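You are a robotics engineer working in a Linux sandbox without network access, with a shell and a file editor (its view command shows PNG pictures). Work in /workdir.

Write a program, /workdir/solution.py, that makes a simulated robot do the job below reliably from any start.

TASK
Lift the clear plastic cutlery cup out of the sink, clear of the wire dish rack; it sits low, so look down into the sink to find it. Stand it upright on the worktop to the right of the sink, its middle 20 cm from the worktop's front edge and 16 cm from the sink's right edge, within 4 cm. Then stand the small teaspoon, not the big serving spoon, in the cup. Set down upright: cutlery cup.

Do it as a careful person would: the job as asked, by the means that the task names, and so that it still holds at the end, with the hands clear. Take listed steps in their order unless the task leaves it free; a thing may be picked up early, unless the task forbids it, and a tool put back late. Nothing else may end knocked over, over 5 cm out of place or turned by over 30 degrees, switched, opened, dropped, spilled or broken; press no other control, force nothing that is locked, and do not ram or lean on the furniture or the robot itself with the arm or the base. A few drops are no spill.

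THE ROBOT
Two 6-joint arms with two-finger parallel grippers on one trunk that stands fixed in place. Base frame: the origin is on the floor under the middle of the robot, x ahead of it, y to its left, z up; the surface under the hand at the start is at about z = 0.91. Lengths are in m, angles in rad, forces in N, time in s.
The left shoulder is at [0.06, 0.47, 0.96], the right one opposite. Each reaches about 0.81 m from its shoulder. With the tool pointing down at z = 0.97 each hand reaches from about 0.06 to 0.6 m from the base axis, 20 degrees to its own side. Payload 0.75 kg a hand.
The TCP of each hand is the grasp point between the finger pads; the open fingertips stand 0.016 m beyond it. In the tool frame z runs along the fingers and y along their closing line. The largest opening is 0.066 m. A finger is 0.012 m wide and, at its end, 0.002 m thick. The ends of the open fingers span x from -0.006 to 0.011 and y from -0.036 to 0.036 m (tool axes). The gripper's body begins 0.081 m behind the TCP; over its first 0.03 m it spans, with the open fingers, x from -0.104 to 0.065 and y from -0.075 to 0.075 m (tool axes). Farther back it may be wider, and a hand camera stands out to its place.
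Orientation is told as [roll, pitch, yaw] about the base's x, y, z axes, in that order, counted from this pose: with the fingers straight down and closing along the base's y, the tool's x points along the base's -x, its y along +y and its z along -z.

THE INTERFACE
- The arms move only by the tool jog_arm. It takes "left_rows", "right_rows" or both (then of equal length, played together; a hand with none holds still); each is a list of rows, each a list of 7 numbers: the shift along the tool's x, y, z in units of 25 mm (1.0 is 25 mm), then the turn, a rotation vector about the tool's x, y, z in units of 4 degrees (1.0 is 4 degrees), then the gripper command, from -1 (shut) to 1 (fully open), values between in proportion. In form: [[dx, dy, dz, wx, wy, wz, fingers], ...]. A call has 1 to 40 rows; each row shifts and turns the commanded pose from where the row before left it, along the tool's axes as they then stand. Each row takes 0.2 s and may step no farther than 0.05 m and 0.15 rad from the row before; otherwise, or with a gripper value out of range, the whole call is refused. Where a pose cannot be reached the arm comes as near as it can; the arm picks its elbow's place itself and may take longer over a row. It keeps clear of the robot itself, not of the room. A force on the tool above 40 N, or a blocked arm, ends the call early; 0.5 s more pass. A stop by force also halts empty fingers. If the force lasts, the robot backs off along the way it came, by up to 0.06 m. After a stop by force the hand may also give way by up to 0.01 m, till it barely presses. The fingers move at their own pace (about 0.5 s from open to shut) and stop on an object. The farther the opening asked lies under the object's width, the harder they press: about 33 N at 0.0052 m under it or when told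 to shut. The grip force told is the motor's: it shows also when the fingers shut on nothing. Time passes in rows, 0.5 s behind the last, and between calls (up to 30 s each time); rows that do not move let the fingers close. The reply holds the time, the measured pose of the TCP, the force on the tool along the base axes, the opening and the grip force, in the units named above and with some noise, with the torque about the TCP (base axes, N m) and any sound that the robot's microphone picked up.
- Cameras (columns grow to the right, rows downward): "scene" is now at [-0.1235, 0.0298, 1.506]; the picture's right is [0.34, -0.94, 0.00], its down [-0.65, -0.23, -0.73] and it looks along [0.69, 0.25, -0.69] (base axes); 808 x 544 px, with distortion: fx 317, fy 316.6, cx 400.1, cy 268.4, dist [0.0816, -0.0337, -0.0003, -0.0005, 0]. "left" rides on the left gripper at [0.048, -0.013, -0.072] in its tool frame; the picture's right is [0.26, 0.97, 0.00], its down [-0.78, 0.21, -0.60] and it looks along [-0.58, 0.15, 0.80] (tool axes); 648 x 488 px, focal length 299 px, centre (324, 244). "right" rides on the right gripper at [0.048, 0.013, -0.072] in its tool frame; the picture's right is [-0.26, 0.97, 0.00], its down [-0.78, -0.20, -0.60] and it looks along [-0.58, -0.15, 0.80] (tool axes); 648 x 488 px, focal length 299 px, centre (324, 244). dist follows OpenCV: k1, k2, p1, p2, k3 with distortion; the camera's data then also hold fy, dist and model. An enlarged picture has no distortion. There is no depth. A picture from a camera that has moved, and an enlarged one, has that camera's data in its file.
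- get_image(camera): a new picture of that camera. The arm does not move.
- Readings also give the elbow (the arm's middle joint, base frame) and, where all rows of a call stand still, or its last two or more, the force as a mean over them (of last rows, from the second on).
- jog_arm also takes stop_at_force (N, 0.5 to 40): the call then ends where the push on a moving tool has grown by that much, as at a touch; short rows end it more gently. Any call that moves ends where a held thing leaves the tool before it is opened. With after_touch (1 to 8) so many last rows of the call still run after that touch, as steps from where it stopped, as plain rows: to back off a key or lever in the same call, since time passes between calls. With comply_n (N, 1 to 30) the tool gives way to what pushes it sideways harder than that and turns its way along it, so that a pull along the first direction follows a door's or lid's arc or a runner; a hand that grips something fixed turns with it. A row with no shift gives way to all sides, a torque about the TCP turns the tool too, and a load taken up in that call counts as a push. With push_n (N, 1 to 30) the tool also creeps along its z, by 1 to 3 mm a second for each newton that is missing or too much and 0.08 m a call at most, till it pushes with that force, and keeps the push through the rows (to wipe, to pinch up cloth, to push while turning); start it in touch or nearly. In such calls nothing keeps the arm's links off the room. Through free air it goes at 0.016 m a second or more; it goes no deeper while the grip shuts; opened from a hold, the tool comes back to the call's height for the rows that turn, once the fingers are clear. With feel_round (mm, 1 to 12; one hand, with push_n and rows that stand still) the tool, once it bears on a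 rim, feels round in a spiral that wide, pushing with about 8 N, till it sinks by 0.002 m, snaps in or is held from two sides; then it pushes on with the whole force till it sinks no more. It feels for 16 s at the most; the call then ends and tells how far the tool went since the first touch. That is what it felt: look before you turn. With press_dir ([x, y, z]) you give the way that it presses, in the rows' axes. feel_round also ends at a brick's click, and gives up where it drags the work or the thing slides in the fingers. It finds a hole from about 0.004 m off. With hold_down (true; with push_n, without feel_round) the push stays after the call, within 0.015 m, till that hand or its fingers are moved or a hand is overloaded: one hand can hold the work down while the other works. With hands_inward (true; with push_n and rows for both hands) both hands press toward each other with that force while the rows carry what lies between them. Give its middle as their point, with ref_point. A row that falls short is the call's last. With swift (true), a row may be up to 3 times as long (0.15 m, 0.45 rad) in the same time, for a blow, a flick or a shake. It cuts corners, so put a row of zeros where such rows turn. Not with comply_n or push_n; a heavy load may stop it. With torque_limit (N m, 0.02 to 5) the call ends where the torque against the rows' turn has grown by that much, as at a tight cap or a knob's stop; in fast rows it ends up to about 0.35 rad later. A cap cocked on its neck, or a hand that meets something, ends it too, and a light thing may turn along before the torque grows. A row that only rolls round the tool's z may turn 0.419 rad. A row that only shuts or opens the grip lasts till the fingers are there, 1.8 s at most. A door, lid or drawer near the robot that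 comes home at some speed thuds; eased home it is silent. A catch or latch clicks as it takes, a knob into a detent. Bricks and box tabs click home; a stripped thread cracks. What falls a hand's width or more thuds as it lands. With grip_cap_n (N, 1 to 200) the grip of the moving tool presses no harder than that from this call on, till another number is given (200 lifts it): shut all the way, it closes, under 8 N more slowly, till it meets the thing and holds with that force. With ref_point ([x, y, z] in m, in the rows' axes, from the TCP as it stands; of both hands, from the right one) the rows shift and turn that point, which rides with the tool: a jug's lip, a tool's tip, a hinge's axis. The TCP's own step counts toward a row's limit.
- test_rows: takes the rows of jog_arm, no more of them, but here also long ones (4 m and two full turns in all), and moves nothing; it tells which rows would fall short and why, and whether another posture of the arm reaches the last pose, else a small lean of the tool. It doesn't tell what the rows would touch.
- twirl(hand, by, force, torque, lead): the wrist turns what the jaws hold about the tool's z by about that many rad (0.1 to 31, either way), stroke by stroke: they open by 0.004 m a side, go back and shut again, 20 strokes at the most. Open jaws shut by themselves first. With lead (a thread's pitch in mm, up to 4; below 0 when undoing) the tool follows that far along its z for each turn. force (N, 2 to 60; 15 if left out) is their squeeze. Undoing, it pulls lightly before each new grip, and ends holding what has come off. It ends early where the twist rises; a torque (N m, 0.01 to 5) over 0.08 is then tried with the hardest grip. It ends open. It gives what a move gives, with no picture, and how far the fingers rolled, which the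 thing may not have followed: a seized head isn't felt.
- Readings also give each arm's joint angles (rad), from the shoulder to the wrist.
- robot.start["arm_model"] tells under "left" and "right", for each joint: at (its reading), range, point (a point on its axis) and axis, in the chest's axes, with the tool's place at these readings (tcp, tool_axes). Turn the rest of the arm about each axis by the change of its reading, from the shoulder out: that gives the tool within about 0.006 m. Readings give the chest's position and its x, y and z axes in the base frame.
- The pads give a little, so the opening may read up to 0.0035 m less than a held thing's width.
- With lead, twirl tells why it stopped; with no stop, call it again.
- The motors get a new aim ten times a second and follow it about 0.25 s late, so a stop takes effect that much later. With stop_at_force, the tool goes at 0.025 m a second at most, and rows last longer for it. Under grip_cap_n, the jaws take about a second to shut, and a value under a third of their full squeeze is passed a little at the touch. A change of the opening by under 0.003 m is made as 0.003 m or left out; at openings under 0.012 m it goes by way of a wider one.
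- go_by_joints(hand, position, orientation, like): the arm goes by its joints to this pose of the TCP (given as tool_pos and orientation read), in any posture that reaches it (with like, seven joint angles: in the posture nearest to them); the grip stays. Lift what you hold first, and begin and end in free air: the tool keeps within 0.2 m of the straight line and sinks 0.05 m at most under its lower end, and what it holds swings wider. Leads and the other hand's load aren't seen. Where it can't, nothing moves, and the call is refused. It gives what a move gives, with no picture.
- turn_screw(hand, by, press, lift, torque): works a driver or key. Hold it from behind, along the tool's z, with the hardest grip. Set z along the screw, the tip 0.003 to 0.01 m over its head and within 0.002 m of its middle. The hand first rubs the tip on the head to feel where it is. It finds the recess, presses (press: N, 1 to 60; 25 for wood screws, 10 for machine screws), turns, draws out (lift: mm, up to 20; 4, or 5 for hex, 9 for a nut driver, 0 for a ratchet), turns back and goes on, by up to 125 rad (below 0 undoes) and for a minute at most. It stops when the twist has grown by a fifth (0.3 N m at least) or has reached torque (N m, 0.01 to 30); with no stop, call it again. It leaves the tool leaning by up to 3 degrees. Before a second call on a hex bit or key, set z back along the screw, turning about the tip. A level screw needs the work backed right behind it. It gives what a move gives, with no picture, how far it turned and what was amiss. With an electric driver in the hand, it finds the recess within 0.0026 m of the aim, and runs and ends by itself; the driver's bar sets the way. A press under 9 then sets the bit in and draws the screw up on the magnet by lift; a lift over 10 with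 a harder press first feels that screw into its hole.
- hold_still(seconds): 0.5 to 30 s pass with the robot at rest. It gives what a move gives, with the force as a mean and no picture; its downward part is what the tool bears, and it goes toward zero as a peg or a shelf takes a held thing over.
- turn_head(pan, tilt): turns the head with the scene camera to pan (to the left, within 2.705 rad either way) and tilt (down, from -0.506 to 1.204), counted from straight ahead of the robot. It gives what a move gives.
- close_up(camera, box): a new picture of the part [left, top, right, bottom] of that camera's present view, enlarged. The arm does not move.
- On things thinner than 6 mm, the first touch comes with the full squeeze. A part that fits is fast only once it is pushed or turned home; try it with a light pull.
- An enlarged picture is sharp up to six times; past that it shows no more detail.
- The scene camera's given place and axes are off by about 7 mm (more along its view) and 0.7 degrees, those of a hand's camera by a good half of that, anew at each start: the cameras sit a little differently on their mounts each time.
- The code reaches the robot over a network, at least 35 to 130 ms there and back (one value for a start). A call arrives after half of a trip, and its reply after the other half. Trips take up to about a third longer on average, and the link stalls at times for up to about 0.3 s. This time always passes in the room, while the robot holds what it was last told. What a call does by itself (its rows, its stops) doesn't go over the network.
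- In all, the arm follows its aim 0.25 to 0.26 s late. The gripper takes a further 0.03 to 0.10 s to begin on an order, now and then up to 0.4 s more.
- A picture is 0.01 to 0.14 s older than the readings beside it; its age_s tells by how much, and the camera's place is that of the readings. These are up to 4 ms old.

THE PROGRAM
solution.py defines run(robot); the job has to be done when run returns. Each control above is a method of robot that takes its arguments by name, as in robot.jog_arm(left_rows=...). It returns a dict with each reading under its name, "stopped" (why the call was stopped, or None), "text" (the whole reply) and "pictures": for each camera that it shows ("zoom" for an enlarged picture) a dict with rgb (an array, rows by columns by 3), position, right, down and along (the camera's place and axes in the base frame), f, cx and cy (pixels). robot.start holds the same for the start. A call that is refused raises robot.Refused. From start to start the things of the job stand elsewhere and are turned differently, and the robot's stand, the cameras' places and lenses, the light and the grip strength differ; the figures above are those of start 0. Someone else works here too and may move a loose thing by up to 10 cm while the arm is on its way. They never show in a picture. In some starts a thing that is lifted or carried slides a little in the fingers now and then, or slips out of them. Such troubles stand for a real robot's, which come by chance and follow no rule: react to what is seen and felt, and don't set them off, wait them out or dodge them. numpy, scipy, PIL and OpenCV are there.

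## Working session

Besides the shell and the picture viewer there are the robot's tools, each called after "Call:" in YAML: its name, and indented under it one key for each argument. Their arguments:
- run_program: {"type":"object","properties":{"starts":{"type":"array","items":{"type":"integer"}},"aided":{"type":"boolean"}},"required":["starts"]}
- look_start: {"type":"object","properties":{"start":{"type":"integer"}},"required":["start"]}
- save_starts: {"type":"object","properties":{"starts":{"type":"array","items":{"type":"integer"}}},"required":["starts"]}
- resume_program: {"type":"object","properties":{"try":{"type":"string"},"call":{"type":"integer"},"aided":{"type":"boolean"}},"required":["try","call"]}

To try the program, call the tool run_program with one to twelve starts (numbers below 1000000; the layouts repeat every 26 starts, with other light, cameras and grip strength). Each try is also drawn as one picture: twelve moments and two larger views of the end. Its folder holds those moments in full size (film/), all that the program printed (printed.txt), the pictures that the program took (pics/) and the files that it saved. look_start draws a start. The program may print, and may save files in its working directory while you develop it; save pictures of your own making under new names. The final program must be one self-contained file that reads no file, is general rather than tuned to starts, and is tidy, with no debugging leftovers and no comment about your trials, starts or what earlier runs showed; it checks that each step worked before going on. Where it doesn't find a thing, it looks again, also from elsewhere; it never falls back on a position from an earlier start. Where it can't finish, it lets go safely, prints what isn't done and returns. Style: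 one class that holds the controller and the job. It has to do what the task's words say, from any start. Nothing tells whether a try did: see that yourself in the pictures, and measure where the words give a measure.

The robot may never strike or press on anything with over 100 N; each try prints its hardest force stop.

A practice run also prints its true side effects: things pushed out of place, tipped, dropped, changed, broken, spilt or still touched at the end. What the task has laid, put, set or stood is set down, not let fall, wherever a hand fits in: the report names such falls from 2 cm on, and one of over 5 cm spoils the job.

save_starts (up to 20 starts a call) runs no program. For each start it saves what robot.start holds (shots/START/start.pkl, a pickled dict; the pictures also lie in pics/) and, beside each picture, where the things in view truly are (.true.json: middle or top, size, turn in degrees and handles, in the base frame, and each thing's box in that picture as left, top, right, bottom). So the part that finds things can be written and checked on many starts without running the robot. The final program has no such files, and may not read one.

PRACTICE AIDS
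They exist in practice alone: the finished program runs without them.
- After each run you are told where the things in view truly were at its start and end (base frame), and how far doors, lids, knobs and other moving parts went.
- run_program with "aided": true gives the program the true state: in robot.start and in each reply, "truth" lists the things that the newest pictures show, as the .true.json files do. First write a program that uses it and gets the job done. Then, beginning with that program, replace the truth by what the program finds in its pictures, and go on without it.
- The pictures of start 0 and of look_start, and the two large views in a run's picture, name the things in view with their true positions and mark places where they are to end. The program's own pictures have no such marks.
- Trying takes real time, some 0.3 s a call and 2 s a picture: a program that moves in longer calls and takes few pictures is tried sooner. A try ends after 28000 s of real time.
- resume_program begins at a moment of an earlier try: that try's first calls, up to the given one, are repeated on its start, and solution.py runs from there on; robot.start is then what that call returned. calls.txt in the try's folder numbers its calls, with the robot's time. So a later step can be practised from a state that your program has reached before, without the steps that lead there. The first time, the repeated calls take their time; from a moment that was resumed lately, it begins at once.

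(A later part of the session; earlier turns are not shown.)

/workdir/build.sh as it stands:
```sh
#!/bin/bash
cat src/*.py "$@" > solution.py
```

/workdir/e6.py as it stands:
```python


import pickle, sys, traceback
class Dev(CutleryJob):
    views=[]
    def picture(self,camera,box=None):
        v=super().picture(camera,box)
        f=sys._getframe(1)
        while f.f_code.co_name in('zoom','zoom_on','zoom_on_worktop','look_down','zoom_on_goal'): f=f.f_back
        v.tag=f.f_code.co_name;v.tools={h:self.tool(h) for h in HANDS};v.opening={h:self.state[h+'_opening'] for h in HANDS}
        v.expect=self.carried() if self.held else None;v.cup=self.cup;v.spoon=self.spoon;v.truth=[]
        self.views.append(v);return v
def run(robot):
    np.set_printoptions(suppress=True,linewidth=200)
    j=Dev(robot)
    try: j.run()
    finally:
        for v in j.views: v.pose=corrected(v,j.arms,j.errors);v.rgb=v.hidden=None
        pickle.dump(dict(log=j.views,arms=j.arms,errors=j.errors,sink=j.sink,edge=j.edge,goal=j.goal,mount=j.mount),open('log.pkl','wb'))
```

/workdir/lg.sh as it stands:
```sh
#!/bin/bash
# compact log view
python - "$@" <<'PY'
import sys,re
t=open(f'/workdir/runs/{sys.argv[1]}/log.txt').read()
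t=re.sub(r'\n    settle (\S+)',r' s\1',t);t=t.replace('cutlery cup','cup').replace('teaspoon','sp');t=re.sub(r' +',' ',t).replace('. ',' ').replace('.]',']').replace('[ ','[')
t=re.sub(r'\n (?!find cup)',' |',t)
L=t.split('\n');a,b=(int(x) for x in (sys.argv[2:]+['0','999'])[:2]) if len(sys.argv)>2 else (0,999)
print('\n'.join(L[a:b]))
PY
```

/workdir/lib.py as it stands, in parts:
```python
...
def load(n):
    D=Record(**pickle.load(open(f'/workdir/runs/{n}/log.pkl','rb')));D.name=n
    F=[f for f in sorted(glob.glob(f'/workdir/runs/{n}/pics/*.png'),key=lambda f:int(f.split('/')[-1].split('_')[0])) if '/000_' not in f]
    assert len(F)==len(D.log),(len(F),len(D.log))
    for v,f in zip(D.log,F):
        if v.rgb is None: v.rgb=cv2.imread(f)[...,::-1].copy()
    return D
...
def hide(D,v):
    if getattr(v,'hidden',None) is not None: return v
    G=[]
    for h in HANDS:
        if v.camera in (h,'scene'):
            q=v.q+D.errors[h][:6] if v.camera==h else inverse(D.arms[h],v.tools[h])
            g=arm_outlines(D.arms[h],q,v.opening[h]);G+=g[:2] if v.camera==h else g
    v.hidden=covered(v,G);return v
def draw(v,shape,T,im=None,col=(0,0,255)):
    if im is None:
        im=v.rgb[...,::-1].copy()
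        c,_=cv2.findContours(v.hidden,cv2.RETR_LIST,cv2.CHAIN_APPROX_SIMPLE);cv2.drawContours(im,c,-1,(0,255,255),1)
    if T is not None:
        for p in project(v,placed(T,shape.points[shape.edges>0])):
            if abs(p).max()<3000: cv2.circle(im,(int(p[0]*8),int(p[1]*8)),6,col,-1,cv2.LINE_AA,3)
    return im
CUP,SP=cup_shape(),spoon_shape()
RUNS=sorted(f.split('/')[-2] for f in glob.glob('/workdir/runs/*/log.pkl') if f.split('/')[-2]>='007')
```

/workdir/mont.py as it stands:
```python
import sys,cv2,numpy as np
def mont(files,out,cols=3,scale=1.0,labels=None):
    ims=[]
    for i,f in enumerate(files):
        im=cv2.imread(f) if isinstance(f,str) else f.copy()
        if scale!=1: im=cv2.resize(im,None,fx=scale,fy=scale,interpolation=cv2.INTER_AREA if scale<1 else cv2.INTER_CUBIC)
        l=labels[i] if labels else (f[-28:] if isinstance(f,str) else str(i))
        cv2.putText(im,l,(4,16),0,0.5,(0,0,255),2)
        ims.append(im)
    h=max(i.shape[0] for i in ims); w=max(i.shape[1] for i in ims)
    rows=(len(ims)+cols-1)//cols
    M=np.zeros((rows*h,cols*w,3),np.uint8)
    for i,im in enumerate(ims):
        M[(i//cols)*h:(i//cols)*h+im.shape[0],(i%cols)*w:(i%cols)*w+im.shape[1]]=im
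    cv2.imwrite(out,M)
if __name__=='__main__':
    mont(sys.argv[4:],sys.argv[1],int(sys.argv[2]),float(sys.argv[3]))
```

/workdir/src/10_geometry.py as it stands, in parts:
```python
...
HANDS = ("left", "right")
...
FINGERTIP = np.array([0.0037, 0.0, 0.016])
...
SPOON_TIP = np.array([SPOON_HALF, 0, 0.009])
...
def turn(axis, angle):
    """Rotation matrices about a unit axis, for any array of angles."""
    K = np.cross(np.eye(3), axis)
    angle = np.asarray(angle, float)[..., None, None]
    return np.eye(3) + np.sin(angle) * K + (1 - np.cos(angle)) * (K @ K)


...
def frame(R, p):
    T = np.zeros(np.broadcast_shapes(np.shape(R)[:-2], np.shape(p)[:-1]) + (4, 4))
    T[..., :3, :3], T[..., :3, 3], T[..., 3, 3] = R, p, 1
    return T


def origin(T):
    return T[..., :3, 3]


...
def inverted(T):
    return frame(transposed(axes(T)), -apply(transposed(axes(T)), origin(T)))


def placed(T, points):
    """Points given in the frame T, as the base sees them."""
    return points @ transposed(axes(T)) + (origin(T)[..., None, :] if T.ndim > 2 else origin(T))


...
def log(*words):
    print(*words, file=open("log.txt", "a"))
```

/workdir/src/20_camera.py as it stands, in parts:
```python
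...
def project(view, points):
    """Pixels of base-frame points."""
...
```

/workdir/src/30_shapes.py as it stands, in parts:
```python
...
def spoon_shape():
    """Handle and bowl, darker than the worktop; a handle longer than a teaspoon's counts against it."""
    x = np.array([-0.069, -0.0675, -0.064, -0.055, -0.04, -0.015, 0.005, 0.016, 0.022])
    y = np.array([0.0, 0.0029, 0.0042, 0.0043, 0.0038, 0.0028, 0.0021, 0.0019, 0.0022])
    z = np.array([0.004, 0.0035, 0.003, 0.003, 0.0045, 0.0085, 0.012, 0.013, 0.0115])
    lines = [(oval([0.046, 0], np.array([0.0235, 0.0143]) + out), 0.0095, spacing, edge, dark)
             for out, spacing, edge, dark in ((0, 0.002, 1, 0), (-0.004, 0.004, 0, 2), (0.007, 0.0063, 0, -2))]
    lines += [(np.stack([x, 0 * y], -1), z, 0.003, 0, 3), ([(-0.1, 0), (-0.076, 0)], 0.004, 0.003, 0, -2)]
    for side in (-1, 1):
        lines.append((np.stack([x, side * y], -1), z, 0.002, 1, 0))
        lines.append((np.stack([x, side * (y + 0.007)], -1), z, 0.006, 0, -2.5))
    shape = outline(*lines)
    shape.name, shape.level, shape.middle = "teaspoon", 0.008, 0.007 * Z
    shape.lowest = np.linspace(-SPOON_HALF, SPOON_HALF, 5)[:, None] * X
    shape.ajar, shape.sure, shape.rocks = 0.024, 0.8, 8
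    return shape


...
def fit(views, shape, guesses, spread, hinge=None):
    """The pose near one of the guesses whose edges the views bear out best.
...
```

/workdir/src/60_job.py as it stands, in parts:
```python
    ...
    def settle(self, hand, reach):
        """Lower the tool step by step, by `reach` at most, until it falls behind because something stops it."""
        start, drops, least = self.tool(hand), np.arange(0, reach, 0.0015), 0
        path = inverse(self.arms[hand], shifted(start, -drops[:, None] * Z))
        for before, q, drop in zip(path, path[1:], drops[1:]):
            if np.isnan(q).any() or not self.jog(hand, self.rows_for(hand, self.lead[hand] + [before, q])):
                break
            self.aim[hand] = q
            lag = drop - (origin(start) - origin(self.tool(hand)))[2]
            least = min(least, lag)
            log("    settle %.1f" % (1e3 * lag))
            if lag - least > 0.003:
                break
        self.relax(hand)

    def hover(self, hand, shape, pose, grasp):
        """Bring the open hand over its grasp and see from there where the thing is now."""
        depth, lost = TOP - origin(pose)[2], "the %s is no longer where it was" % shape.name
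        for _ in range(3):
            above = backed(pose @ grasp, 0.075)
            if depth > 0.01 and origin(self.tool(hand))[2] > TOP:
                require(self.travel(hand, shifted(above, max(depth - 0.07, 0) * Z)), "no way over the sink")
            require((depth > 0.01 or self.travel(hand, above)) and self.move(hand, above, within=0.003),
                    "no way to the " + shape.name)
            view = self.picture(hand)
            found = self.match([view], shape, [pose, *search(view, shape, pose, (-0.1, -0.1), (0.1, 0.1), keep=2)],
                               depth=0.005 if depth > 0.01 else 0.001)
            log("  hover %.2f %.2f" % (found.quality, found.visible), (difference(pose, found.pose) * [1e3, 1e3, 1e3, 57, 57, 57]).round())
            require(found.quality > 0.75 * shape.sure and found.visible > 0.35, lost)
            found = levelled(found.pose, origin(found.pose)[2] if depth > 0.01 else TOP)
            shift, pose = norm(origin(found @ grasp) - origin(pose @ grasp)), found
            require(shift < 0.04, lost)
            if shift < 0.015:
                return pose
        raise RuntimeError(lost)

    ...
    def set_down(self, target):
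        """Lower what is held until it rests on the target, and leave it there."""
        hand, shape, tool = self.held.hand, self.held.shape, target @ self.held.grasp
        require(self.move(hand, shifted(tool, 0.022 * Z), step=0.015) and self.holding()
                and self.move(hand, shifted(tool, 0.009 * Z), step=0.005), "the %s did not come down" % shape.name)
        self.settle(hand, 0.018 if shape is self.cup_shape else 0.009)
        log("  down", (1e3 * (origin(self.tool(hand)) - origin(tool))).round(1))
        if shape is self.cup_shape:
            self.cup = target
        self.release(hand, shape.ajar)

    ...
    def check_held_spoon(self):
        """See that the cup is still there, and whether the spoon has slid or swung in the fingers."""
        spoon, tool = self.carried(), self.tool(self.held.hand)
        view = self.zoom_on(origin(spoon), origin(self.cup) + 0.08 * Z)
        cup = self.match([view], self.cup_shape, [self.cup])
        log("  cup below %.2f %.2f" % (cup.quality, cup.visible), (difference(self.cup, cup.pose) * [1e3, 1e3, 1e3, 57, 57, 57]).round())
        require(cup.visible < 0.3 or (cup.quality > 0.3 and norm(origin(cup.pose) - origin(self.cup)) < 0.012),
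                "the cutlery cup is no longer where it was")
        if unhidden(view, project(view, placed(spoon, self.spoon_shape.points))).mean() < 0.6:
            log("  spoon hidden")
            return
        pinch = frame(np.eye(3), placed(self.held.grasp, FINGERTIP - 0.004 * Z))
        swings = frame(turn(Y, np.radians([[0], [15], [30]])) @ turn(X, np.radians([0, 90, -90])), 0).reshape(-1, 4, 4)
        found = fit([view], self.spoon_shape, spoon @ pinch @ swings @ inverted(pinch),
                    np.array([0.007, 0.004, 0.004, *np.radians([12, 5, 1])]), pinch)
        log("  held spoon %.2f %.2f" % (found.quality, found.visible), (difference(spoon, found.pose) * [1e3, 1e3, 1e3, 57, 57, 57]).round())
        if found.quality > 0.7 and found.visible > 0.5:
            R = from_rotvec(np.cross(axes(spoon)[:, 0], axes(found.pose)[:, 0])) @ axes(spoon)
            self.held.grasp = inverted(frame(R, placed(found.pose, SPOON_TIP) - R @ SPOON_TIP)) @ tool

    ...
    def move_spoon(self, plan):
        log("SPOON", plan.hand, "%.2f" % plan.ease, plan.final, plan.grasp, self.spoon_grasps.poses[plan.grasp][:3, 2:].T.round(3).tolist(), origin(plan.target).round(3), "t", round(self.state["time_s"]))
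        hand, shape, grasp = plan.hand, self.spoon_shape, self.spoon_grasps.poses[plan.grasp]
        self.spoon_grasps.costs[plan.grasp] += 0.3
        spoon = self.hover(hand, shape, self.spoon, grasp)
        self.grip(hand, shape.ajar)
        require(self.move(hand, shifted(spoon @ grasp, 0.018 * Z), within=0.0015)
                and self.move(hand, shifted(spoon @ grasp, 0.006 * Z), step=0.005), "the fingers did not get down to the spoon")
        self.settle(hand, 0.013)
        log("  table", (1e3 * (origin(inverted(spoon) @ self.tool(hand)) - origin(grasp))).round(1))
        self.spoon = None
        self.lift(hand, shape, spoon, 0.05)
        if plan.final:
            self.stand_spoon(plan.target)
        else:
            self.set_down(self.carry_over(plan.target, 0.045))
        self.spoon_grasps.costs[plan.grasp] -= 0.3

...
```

Call:
run_program:
  starts: [52,54,55,56,57,58]

```text
start 52: the program ran to its end; ended at 280 s after 170 calls; force stops 0; side effects: none; picture: runs/010_start52/film.png
truly, at the start (base frame, m): cutlery cup middle [0.468, 0.162, 0.709], turned -95.0 degrees; teaspoon middle [0.361, -0.143, 0.917], turned -171.0 degrees; dishwasher power button middle [0.292, -0.205, 0.771], slid to -0.0 (shut 0.0, open 0.002); dishwasher program dial middle [0.283, -0.265, 0.777], turned to 0.0 degrees (shut 0.0, open 240.0); green mug middle [0.601, -0.246, 0.955], turned -120.0 degrees
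truly, at the end (base frame, m): cutlery cup middle [0.454, -0.097, 0.964], turned -41.0 degrees; right worktop top [0.58, -0.63, 0.91], turned -90.0 degrees; teaspoon middle [0.443, -0.047, 0.979], turned -94.0 degrees; cutlery cup top [0.45, -0.09, 0.914], turned -37.0 degrees; dishwasher start button middle [0.292, -0.545, 0.771], slid to -0.0 (shut 0.0, open 0.002); side plate middle [0.65, -0.65, 0.92], turned -90.0 degrees; cream bowl middle [0.64, -0.41, 0.932], turned -90.0 degrees
truly, parts that move: dishwasher power button slides from 0 (shut) to 2 (open) mm: -0 at the start, -0 to -0 on the way, -0 at the end; dishwasher program dial turns from 0 (shut) to 240 (open) degrees: 0 at the start, 0 to 0 on the way, 0 at the end; dishwasher start button slides from 0 (shut) to 2 (open) mm: -0 at the start, -0 to -0 on the way, -0 at the end; disposer button slides from 0 (shut) to 5 (open) mm: -0 at the start, -0 to -0 on the way, -0 at the end; tap lever turns from 0 (shut) to 30 (open) degrees: -0 at the start, -0 to -0 on the way, -0 at the end; right sink cupboard door turns from 0 (shut) to 108 (open) degrees: 0 at the start, 0 to 0 on the way, 0 at the end
Done: the cutlery cup stands in its place with the teaspoon in it.

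start 54: the program ran to its end; ended at 294 s after 180 calls; force stops 0; side effects: none; picture: runs/010_start54/film.png
truly, at the start (base frame, m): cutlery cup middle [0.518, 0.112, 0.709], turned -95.0 degrees; right worktop top [0.63, -0.68, 0.91], turned -90.0 degrees; teaspoon middle [0.558, -0.156, 0.917], turned -29.0 degrees; dishwasher power button middle [0.342, -0.255, 0.771], slid to -0.0 (shut 0.0, open 0.002); dishwasher program dial middle [0.333, -0.315, 0.777], turned to 0.0 degrees (shut 0.0, open 240.0); green mug middle [0.651, -0.296, 0.955], turned -120.0 degrees
truly, at the end (base frame, m): cutlery cup middle [0.5, -0.124, 0.964], turned 131.0 degrees; right worktop top [0.63, -0.68, 0.91], turned -90.0 degrees; teaspoon middle [0.519, -0.105, 0.979], turned -138.0 degrees; cutlery cup top [0.504, -0.131, 0.914], turned 136.0 degrees; dishwasher start button middle [0.342, -0.595, 0.771], slid to -0.0 (shut 0.0, open 0.002)
truly, parts that move: dishwasher power button slides from 0 (shut) to 2 (open) mm: -0 at the start, -0 to -0 on the way, -0 at the end; dishwasher program dial turns from 0 (shut) to 240 (open) degrees: 0 at the start, 0 to 0 on the way, 0 at the end; dishwasher start button slides from 0 (shut) to 2 (open) mm: -0 at the start, -0 to -0 on the way, -0 at the end; disposer button slides from 0 (shut) to 5 (open) mm: -0 at the start, -0 to -0 on the way, -0 at the end; tap lever turns from 0 (shut) to 30 (open) degrees: -0 at the start, -0 to -0 on the way, -0 at the end; right sink cupboard door turns from 0 (shut) to 108 (open) degrees: 0 at the start, 0 to 0 on the way, 0 at the end; temperature collar turns from 0 (shut) to 90 (open) degrees: -0 at the start, -0 to -0 on the way, -0 at the end
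Done: the cutlery cup stands in its place with the teaspoon in it.

start 55: the program ran to its end; ended at 255 s after 162 calls; force stops 0; side effects: none; picture: runs/010_start55/film.png
truly, at the start (base frame, m): cutlery cup middle [0.468, 0.362, 0.709], turned -95.0 degrees; right worktop top [0.58, -0.43, 0.91], turned -90.0 degrees; teaspoon middle [0.316, 0.057, 0.917], turned 109.0 degrees; cutlery cup top [0.471, 0.369, 0.66], turned -90.0 degrees; dishwasher start button middle [0.292, -0.345, 0.771], slid to -0.0 (shut 0.0, open 0.002); serving spoon middle [0.37, -0.758, 0.916], turned -90.0 degrees; side plate middle [0.65, -0.45, 0.92], turned -90.0 degrees
truly, at the end (base frame, m): cutlery cup middle [0.444, 0.098, 0.964], turned -73.0 degrees; right worktop top [0.58, -0.43, 0.91], turned -90.0 degrees; teaspoon middle [0.46, 0.088, 0.973], turned 174.0 degrees; cutlery cup top [0.444, 0.106, 0.914], turned -69.0 degrees; serving spoon middle [0.37, -0.758, 0.916], turned -90.0 degrees; dishwasher start button middle [0.292, -0.345, 0.771], slid to -0.0 (shut 0.0, open 0.002); side plate middle [0.65, -0.45, 0.92], turned -90.0 degrees
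truly, parts that move: dishwasher start button slides from 0 (shut) to 2 (open) mm: -0 at the start, -0 to -0 on the way, -0 at the end; dishwasher program dial turns from 0 (shut) to 240 (open) degrees: 0 at the start, 0 to 0 on the way, 0 at the end; dishwasher power button slides from 0 (shut) to 2 (open) mm: -0 at the start, -0 to -0 on the way, -0 at the end; tap lever turns from 0 (shut) to 30 (open) degrees: -0 at the start, -0 to -0 on the way, -0 at the end; disposer button slides from 0 (shut) to 5 (open) mm: -0 at the start, -0 to -0 on the way, -0 at the end; temperature collar turns from 0 (shut) to 90 (open) degrees: -0 at the start, -0 to -0 on the way, -0 at the end; tap spout turns from 0 (shut) to 60 (open) degrees: 0 at the start, 0 to 0 on the way, 0 at the end; right sink cupboard door turns from 0 (shut) to 108 (open) degrees: 0 at the start, 0 to 0 on the way, 0 at the end
Setback: the fingers missed the teaspoon
Done: the cutlery cup stands in its place with the teaspoon in it.

start 56: the program ran to its end; ended at 274 s after 176 calls; force stops 0; side effects: none; picture: runs/010_start56/film.png
truly, at the start (base frame, m): cutlery cup middle [0.468, 0.162, 0.709], turned -95.0 degrees; teaspoon middle [0.381, -0.114, 0.917], turned -146.0 degrees; cutlery cup top [0.471, 0.169, 0.66], turned -90.0 degrees; dishwasher power button middle [0.292, -0.205, 0.771], slid to -0.0 (shut 0.0, open 0.002); dishwasher program dial middle [0.283, -0.265, 0.777], turned to 0.0 degrees (shut 0.0, open 240.0); green mug middle [0.601, -0.246, 0.955], turned -120.0 degrees
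truly, at the end (base frame, m): cutlery cup middle [0.456, -0.093, 0.964], turned -41.0 degrees; right worktop top [0.58, -0.63, 0.91], turned -90.0 degrees; teaspoon middle [0.453, -0.051, 0.98], turned -136.0 degrees; cutlery cup top [0.452, -0.087, 0.914], turned -36.0 degrees; dishwasher start button middle [0.292, -0.545, 0.771], slid to -0.0 (shut 0.0, open 0.002); side plate middle [0.65, -0.65, 0.92], turned -90.0 degrees; cream bowl middle [0.64, -0.41, 0.932], turned -90.0 degrees
truly, parts that move: dishwasher power button slides from 0 (shut) to 2 (open) mm: -0 at the start, -0 to -0 on the way, -0 at the end; dishwasher program dial turns from 0 (shut) to 240 (open) degrees: 0 at the start, 0 to 0 on the way, 0 at the end; dishwasher start button slides from 0 (shut) to 2 (open) mm: -0 at the start, -0 to -0 on the way, -0 at the end; disposer button slides from 0 (shut) to 5 (open) mm: -0 at the start, -0 to -0 on the way, -0 at the end; tap lever turns from 0 (shut) to 30 (open) degrees: -0 at the start, -0 to -0 on the way, -0 at the end; temperature collar turns from 0 (shut) to 90 (open) degrees: -0 at the start, -0 to -0 on the way, -0 at the end; right sink cupboard door turns from 0 (shut) to 108 (open) degrees: 0 at the start, 0 to 0 on the way, 0 at the end
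Done: the cutlery cup stands in its place with the teaspoon in it.

start 57: the program ran to its end; ended at 223 s after 130 calls; force stops 0; side effects: none; picture: runs/010_start57/film.png
truly, at the start (base frame, m): cutlery cup middle [0.468, 0.262, 0.709], turned -95.0 degrees; right worktop top [0.58, -0.53, 0.91], turned -90.0 degrees; teaspoon middle [0.334, -0.06, 0.917], turned -38.0 degrees; cutlery cup top [0.471, 0.269, 0.66], turned -90.0 degrees; dishwasher start button middle [0.292, -0.445, 0.771], slid to -0.0 (shut 0.0, open 0.002); side plate middle [0.65, -0.55, 0.92], turned -90.0 degrees; cream bowl middle [0.64, -0.31, 0.932], turned -90.0 degrees; dish brush middle [0.546, 0.323, 0.722], turned -89.0 degrees
truly, at the end (base frame, m): cutlery cup middle [0.463, 0.01, 0.964], turned -10.0 degrees; right worktop top [0.58, -0.53, 0.91], turned -90.0 degrees; teaspoon middle [0.447, -0.015, 0.979], turned 91.0 degrees; dishwasher start button middle [0.292, -0.445, 0.771], slid to -0.0 (shut 0.0, open 0.002); serving spoon middle [0.37, -0.858, 0.916], turned -90.0 degrees; side plate middle [0.65, -0.55, 0.92], turned -90.0 degrees
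truly, parts that move: dishwasher start button slides from 0 (shut) to 2 (open) mm: -0 at the start, -0 to -0 on the way, -0 at the end; dishwasher program dial turns from 0 (shut) to 240 (open) degrees: 0 at the start, 0 to 0 on the way, 0 at the end; dishwasher power button slides from 0 (shut) to 2 (open) mm: -0 at the start, -0 to -0 on the way, -0 at the end; disposer button slides from 0 (shut) to 5 (open) mm: -0 at the start, -0 to -0 on the way, -0 at the end; tap lever turns from 0 (shut) to 30 (open) degrees: -0 at the start, -0 to -0 on the way, -0 at the end; temperature collar turns from 0 (shut) to 90 (open) degrees: -0 at the start, -0 to -0 on the way, -0 at the end; right sink cupboard door turns from 0 (shut) to 108 (open) degrees: 0 at the start, 0 to 0 on the way, 0 at the end
Setback: the fingers missed the teaspoon
Done: the cutlery cup stands in its place with the teaspoon in it.

start 58: the program ran to its end; ended at 262 s after 169 calls; force stops 0; side effects: none; picture: runs/010_start58/film.png
truly, at the start (base frame, m): cutlery cup middle [0.468, 0.062, 0.709], turned -95.0 degrees; right worktop top [0.58, -0.73, 0.91], turned -90.0 degrees; teaspoon middle [0.447, -0.249, 0.917], turned 154.0 degrees; dishwasher power button middle [0.292, -0.305, 0.771], slid to -0.0 (shut 0.0, open 0.002); green mug middle [0.601, -0.346, 0.955], turned -120.0 degrees; dishwasher program dial middle [0.283, -0.365, 0.777], turned to 0.0 degrees (shut 0.0, open 240.0)
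truly, at the end (base frame, m): cutlery cup middle [0.46, -0.178, 0.964], turned 90.0 degrees; right worktop top [0.58, -0.73, 0.91], turned -90.0 degrees; teaspoon middle [0.461, -0.159, 0.98], turned -153.0 degrees; cutlery cup top [0.457, -0.185, 0.914], turned 95.0 degrees; dishwasher start button middle [0.292, -0.645, 0.771], slid to -0.0 (shut 0.0, open 0.002); cream bowl middle [0.64, -0.51, 0.932], turned -90.0 degrees; dishwasher program dial middle [0.283, -0.365, 0.777], turned to 0.0 degrees (shut 0.0, open 240.0); green mug middle [0.601, -0.346, 0.955], turned -120.0 degrees
truly, parts that move: dishwasher power button slides from 0 (shut) to 2 (open) mm: -0 at the start, -0 to -0 on the way, -0 at the end; dishwasher program dial turns from 0 (shut) to 240 (open) degrees: 0 at the start, 0 to 0 on the way, 0 at the end; dishwasher start button slides from 0 (shut) to 2 (open) mm: -0 at the start, -0 to -0 on the way, -0 at the end; disposer button slides from 0 (shut) to 5 (open) mm: -0 at the start, -0 to -0 on the way, -0 at the end; right sink cupboard door turns from 0 (shut) to 108 (open) degrees: 0 at the start, 0 to 0 on the way, 0 at the end; tap lever turns from 0 (shut) to 30 (open) degrees: -0 at the start, -0 to -0 on the way, -0 at the end
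Done: the cutlery cup stands in its place with the teaspoon in it.
```

```bash
cd /workdir && for s in 52 55 57; do echo "== $s"; ./lg.sh 010_start$s; done; grep -h stands runs/010*/log.txt | tr '\n' ' '
```

```text
== 52
matches 36 of 9
edges -0.154 [-0.118 -0.117 -0.119 -0.119 -0.118]
goal [0.4504 -0.0848 0.91 ] t 53
 find cup scene 0.31 0.29 [0.498 -0.213 0.91 ] -16 |find sp scene 1.40 1.40 [0.361 -0.142 0.91 ] -171
SPOON right 0.75 False 59 [[0.0, 0.0, -1.0], [0.001, 0.0, 0.016]] [0.34 -0.245 0.91 ] t 53 |hover 1.35 0.91 [1 0 -1 -5 0 0] s0.6 s0.3 s1.2 s0.4 s2.8 s4.6 |table [-0.4 -0.7 0.1] |shut 0.0047 |carry 1.00 0 s0.5 s0.4 s-0.6 s-0.5 s0.5 |down [0 -0.1 0.7]
 find cup scene 0.31 0.29 [0.497 -0.213 0.91 ] -17 |find sp scene 1.35 1.35 [0.339 -0.244 0.91 ] 1 |sink 0.67 0.67 [0.474 0.171 0.658]
CUP left 0.95 False 10 [0.341 0.005 0.91 ] t 127 |hover 0.75 0.79 [0 1 -0 1 -0 -0] |shut 0.0012 |held cup 0.49 1.00 [0 1 -2 0 -0 -0] |carry 0.97 0 |held cup 0.45 0.38 [-0 -1 -0 -0 0 1] |carry 0.93 0 s0.9 s1.5 s2.9 s2.3 s1.6 s1.0 s3.6 |down [0.5 0.2 -0.4]
 find cup scene 0.60 0.57 [0.34 0.005 0.91 ] 90 |find sp scene 1.32 1.30 [0.337 -0.243 0.911] -1
CUP right 0.95 True 16 [0.45 -0.085 0.91 ] t 178 |hover 0.55 0.90 [-2 -1 -1 1 1 -0] |shut 0.0012 |held cup 0.38 0.53 [1 -2 -1 -0 0 -0] |carry 1.00 0 |held cup 0.42 0.55 [0 -2 -3 0 0 -0] |carry 1.00 0 s1.4 s4.1 |down [-0.8 -1.3 7.1]
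 find cup scene 0.48 0.47 [0.445 -0.086 0.911] 50 |find sp scene 1.33 1.35 [0.339 -0.244 0.91 ] 1
SPOON right 0.75 True 10 [[0.5, 0.0, -0.866], [-0.044, 0.0, 0.018]] [0.451 -0.055 0.983] t 221 |hover 1.28 1.00 [-3 -3 0 1 -0 0] s-0.1 s-0.5 s-0.1 s-0.1 s0.5 s2.4 s3.7 |table [-0.5 -0.3 -0.2] |shut 0.0074 |carry 1.00 14 |cup below 0.43 0.91 [0 -1 0 1 0 1] |held spoon 1.05 0.83 [17 1 3 -38 -3 5] |carry 1.00 14 |in [-0.3 0.7 1.3] 0.0074
 find cup scene 0.47 0.44 [0.445 -0.085 0.911] 49 |find sp scene 0.71 0.80 [0.576 -0.406 0.911] 97 |stands 0.78

== 55
matches 36 of 9
edges -0.148 [-0.119 -0.119 -0.119 -0.119 -0.119]
goal [0.4501 0.1151 0.91 ] t 52 |find sp scene 1.15 1.37 [0.316 0.059 0.91 ] 107
SPOON right 0.75 False 78 [[0.5, 0.0, -0.866], [0.006, 0.0, 0.018]] [0.34 -0.045 0.91 ] t 52 |hover 1.19 0.89 [1 2 -1 -8 0 1] s-0.3 s-1.0 s-0.4 s-0.1 s1.6 s2.4 |table [-0.2 0.2 0.6]
SETBACK the fingers missed the sp |find sp scene 1.36 1.32 [0.363 0.133 0.91 ] 98
SPOON left 0.66 False 71 [[0.259, -0.234, -0.937], [-0.001, 0.002, 0.019]] [0.34 -0.045 0.91 ] t 90 |hover 1.54 0.90 [-1 1 1 -1 0 0] s-0.0 s-0.9 s-0.5 s0.4 s1.9 s3.5 |table [-0.5 -0.7 1 ] |shut 0.0044 |carry 1.00 0 s-1.1 s-0.8 s0.1 s0.9 s1.0 |down [-0.4 0.2 0.3] |find sp scene 1.34 1.39 [0.343 -0.045 0.91 ] -27 |sink 0.72 0.70 [0.472 0.375 0.65 ]
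CUP left 0.98 True 12 [0.45 0.115 0.91 ] t 152 |hover 0.78 0.66 [-1 -1 4 1 1 -1] |shut 0.0011 |held cup 0.54 1.02 [-0 0 2 -0 -0 1] |carry 1.00 0 |held cup 0.48 0.92 [2 -2 -2 -1 1 -0] |carry 1.00 0 s1.0 s1.0 s0.3 s1.9 s2.4 s1.8 s2.1 s2.1 s3.1 |down [-1.8 -1.3 -1.9]
 find cup scene 0.48 0.52 [0.447 0.113 0.91 ] 9 |find sp scene 1.34 1.39 [0.342 -0.045 0.91 ] -27
SPOON left 0.75 True 10 [[0.5, 0.0, -0.866], [-0.044, 0.0, 0.018]] [0.443 0.082 0.983] t 199 |hover 1.26 1.00 [2 -2 0 -3 -2 0] s-0.6 s-0.7 s-0.5 s1.5 s1.6 s4.2 |table [1.1 0.2 1.7] |shut 0.0070 |carry 0.98 5 |cup below 0.53 0.92 [0 -0 0 0 1 0] |held spoon 1.03 0.81 [3 -17 -2 -58 17 -17] |carry 0.67 29 |in [-0.1 -0.8 0.3] 0.0064
 find cup scene 0.43 0.47 [0.441 0.111 0.91 ] 17 |find sp scene 0.74 0.79 [0.578 -0.222 0.911] -87 |stands 1.02

== 57
matches 36 of 9
edges -0.143 [-0.119 -0.119 -0.118 -0.119 -0.119 -0.119]
goal [0.4501 0.0126 0.91 ] t 59
 find cup scene 0.33 0.32 [0.497 -0.121 0.91 ] -7 |find sp scene 1.31 1.33 [0.333 -0.062 0.91 ] -39 |sink 0.71 0.69 [0.475 0.27 0.661]
CUP left 0.51 True 8 [0.45 0.013 0.91 ] t 75 |hover 0.76 0.77 [0 1 -2 1 -0 0] |shut 0.0010 |held cup 0.51 0.96 [1 1 -2 0 -0 0] |carry 0.44 0 |held cup 0.52 0.61 [-0 -1 -2 -1 -0 0] |carry 0.37 0 s-0.9 s0.9 s1.0 s3.0 |down [1.8 2.1 4.6]
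 find cup scene 0.50 0.52 [0.449 0.014 0.91 ] 80 |find sp scene 1.31 1.33 [0.333 -0.062 0.91 ] -39
SPOON left 0.74 True 10 [[0.5, 0.0, -0.866], [-0.044, 0.0, 0.018]] [0.452 -0.017 0.983] t 122 |hover 1.19 1.00 [0 2 -0 -2 -1 1] s0.4 s1.2 s1.8 s1.2 s1.7 s3.3 |table [1.4 1.3 -0.1]
SETBACK the fingers missed the sp
 find cup scene 0.50 0.53 [0.449 0.014 0.91 ] 80 |find sp scene 1.24 1.28 [0.329 -0.125 0.91 ] -44 |stands 0.06
SPOON left 0.67 True 11 [[0.5, 0.0, -0.866], [-0.05, 0.0, 0.015]] [0.444 -0.013 0.986] t 156 |hover 1.31 0.68 [-5 1 -1 -1 1 1] s1.1 s0.5 s-0.2 s0.3 s1.0 s3.3 |table [1.5 -2.3 0.3] |shut 0.0077 |carry 0.90 24 |cup below 0.50 0.89 [0 -1 -0 0 0 0] |held spoon 1.03 0.82 [-3 -9 0 -48 -1 -1] |carry 0.80 24 |in [0 -1.4 4.8] 0.0077
 find cup scene 0.50 0.52 [0.449 0.015 0.91 ] 80 |find sp scene 0.71 0.81 [0.575 -0.31 0.912] -98 |stands 0.78

  stands 0.78   stands 1.00   stands 1.02   stands 1.10   stands 0.06   stands 0.78   stands 0.93 
```

View /workdir/runs/010_start55/film.png

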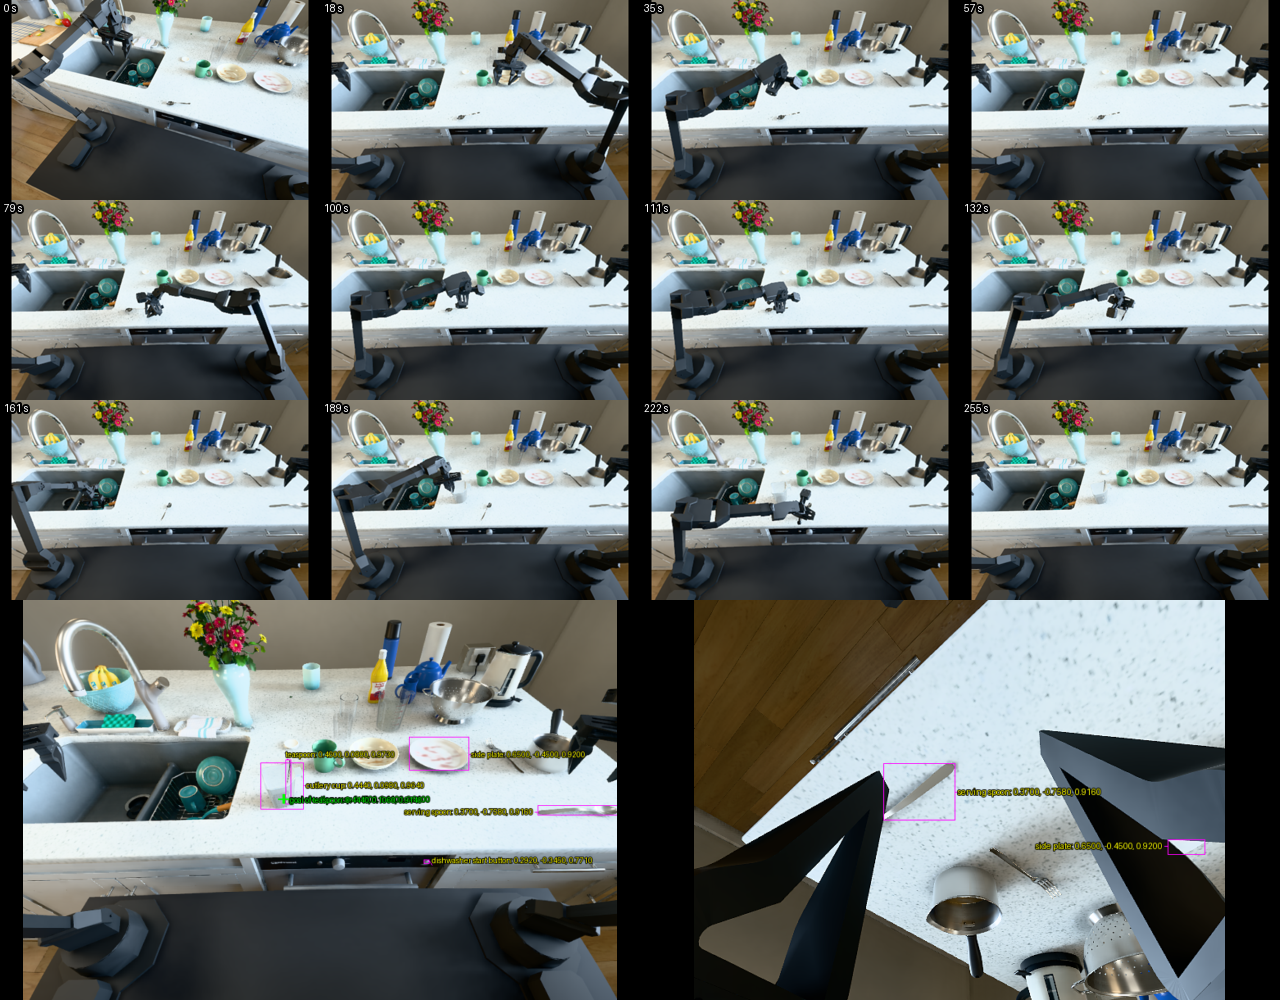

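```bash
cd /workdir && cat > t16.py <<'E'
from lib import *
r=np.radians
def heldfit(v):
    spoon=v.expect;hand=min(HANDS,key=lambda h:v.opening[h]);tool=v.tools[hand];g=inverted(spoon)@tool
    pinch=frame(np.eye(3),placed(g,FINGERTIP-.004*Z))
    swings=frame(turn(Y,r([[0],[15],[30]]))@turn(X,r([0,90,-90])),0).reshape(-1,4,4)
    return fit([v],SP,spoon@pinch@swings@inverted(pinch),np.array([.007,.004,.004,*r([12,5,1])]),pinch)
if __name__=='__main__':
  ims=[];lab=[]
  for n in RUNS:
    if not n.startswith(sys.argv[1]): continue
    D=load(n)
    for v in D.log:
        if v.tag=='check_held_spoon':
            hide(D,v);f=heldfit(v);im=draw(v,SP,v.expect,col=(255,0,0));im=draw(v,SP,f.pose,im)
            p=project(v,origin(v.expect)).astype(int);im=np.pad(im,((200,200),(200,200),(0,0)))[p[1]+30:p[1]+370,p[0]+70:p[0]+330]
            ims.append(im);lab.append('%s %.2f %.1f'%(n[9:],f.quality,v.opening['left']))
            print(n,(1e3*(placed(f.pose,SPOON_TIP)-placed(v.expect,SPOON_TIP))).round())
  mont(ims,'v/a.png',6,.9,lab)
E
python t16.py 010
```

```text
010_start52 [ 13.  -3. -16.]
010_start54 [ 2. -3. -5.]
010_start55 [ 35. -18.   1.]
010_start56 [ 21.  -1. -11.]
010_start57 [ 3. -1.  3.]
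010_start58 [13.  5.  4.]
```

View /workdir/v/a.png

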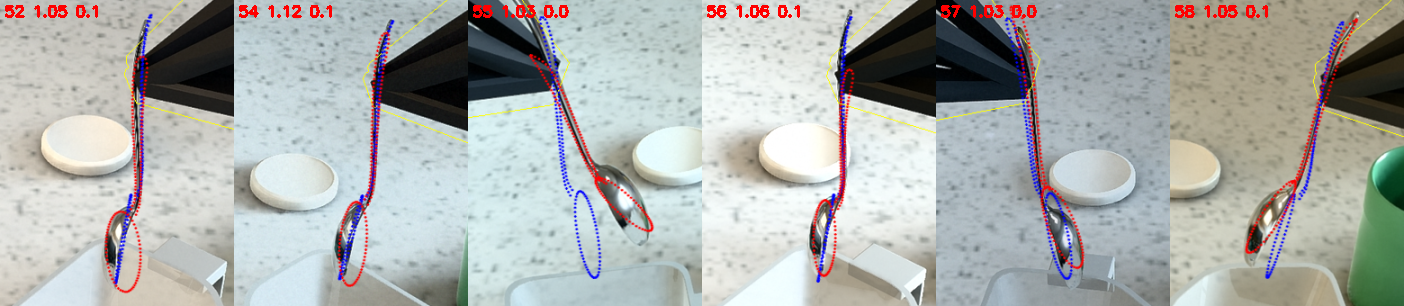

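```bash
cd /workdir && python - <<'E'
s=open('t16.py').read()
s=s.replace("""    swings=frame(turn(Y,r([[0],[15],[30]]))@turn(X,r([0,90,-90])),0).reshape(-1,4,4)
    return fit([v],SP,spoon@pinch@swings@inverted(pinch),np.array([.007,.004,.004,*r([12,5,1])]),pinch)""",
"""    rolls=[0] if v.opening[hand]>.004 else [0,90,-90]
    swings=frame(turn(Y,r([[-10],[0],[10],[20],[30]]))@turn(X,r(rolls)),0).reshape(-1,4,4)
    return fit([v],SP,spoon@pinch@swings@inverted(pinch),np.array([.003,.0007,.002,*r([2,4,.3])]),pinch)""").replace("v.opening['left']","1e3*min(v.opening.values())").replace("if not n.startswith(sys.argv[1])","if n<sys.argv[1]").replace("'v/a.png',6,.9","'v/a.png',6,.85")
open('t16.py','w').write(s)
E
python t16.py 009
```

```text
009_start27 [ 1. -4. -3.]
009_start34 [-1.  1. -1.]
009_start36 [-2.  1.  2.]
010_start52 [ 0. -1. -3.]
010_start54 [-0. -1. -1.]
010_start55 [ -2. -28.  19.]
010_start56 [ 1. -1.  1.]
010_start57 [ 1. -4. -6.]
010_start58 [ 4. 12.  3.]
```

View /workdir/v/a.png

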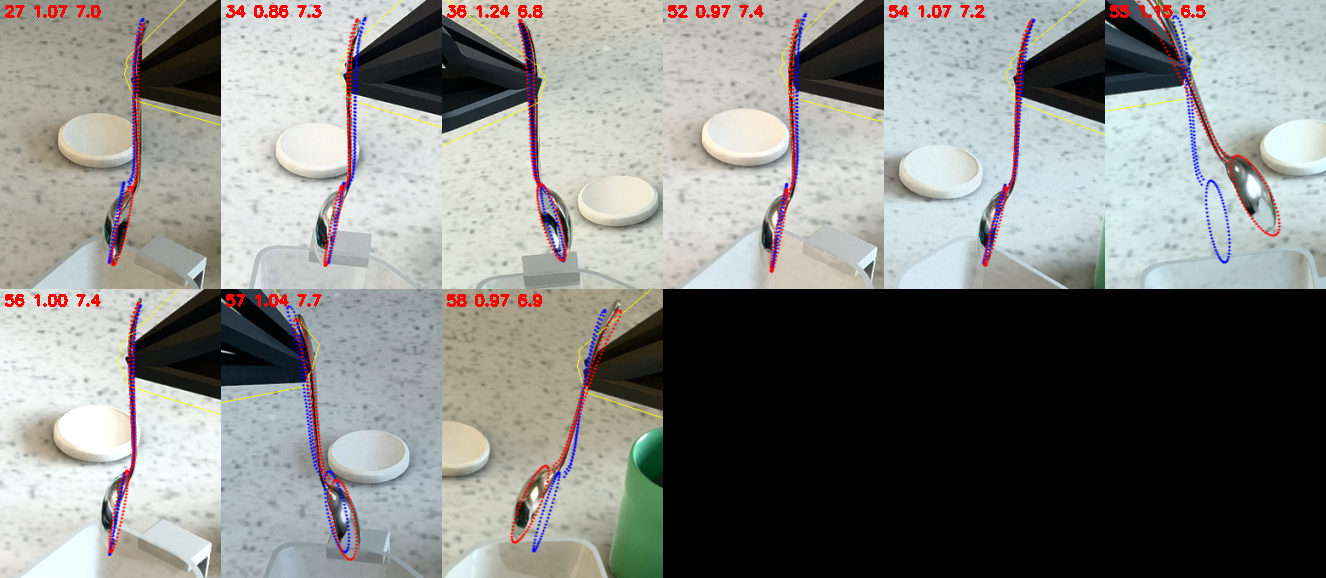

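```bash
cd /workdir && cat > ed.py <<'E'
def sub(f,a,b):
    f='/workdir/src/'+f;s=open(f).read();assert s.count(a)==1,(f,a,s.count(a));open(f,'w').write(s.replace(a,b))
def rep(f,start,end,new):
    f='/workdir/src/'+f;s=open(f).read();a=s.index(start);b=s.index(end,a+1);open(f,'w').write(s[:a]+new+s[b:])
E
python - <<'E'
from ed import *
f='60_job.py'
rep(f,"        swings = frame(turn(Y, np.radians([[0], [15], [30]]))",'        log("  held spoon','''        swings = frame(turn(Y, np.radians([-10, 0, 10, 20, 30])), 0)
        rolls = [0] if self.state[self.held.hand + "_opening"] > 0.004 else [0, 90, -90]
        found = max((fit([view], self.spoon_shape, spoon @ pinch @ swings @ roll @ inverted(pinch),
                         np.array([0.004, 0.0007, 0.002, *np.radians([2, 4, 0.3])]), pinch @ inverted(roll))
                     for roll in frame(turn(X, np.radians(rolls)), 0)), key=lambda result: result.support)
''')
sub(f,"lag - least > 0.003","lag - least > 0.004")
sub(f,"self.settle(hand, 0.013)","self.settle(hand, 0.015)")
sub(f,"self.settle(hand, 0.018 if shape is self.cup_shape else 0.009)","self.settle(hand, 0.02 if shape is self.cup_shape else 0.011)")
sub(f,"found.quality > 0.75 * shape.sure","found.quality > 0.7 * shape.sure")
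sub('30_shapes.py',"0.024, 0.8, 8","0.024, 0.88, 8")
E
./build.sh e6.py
```

```text
(no output)
```

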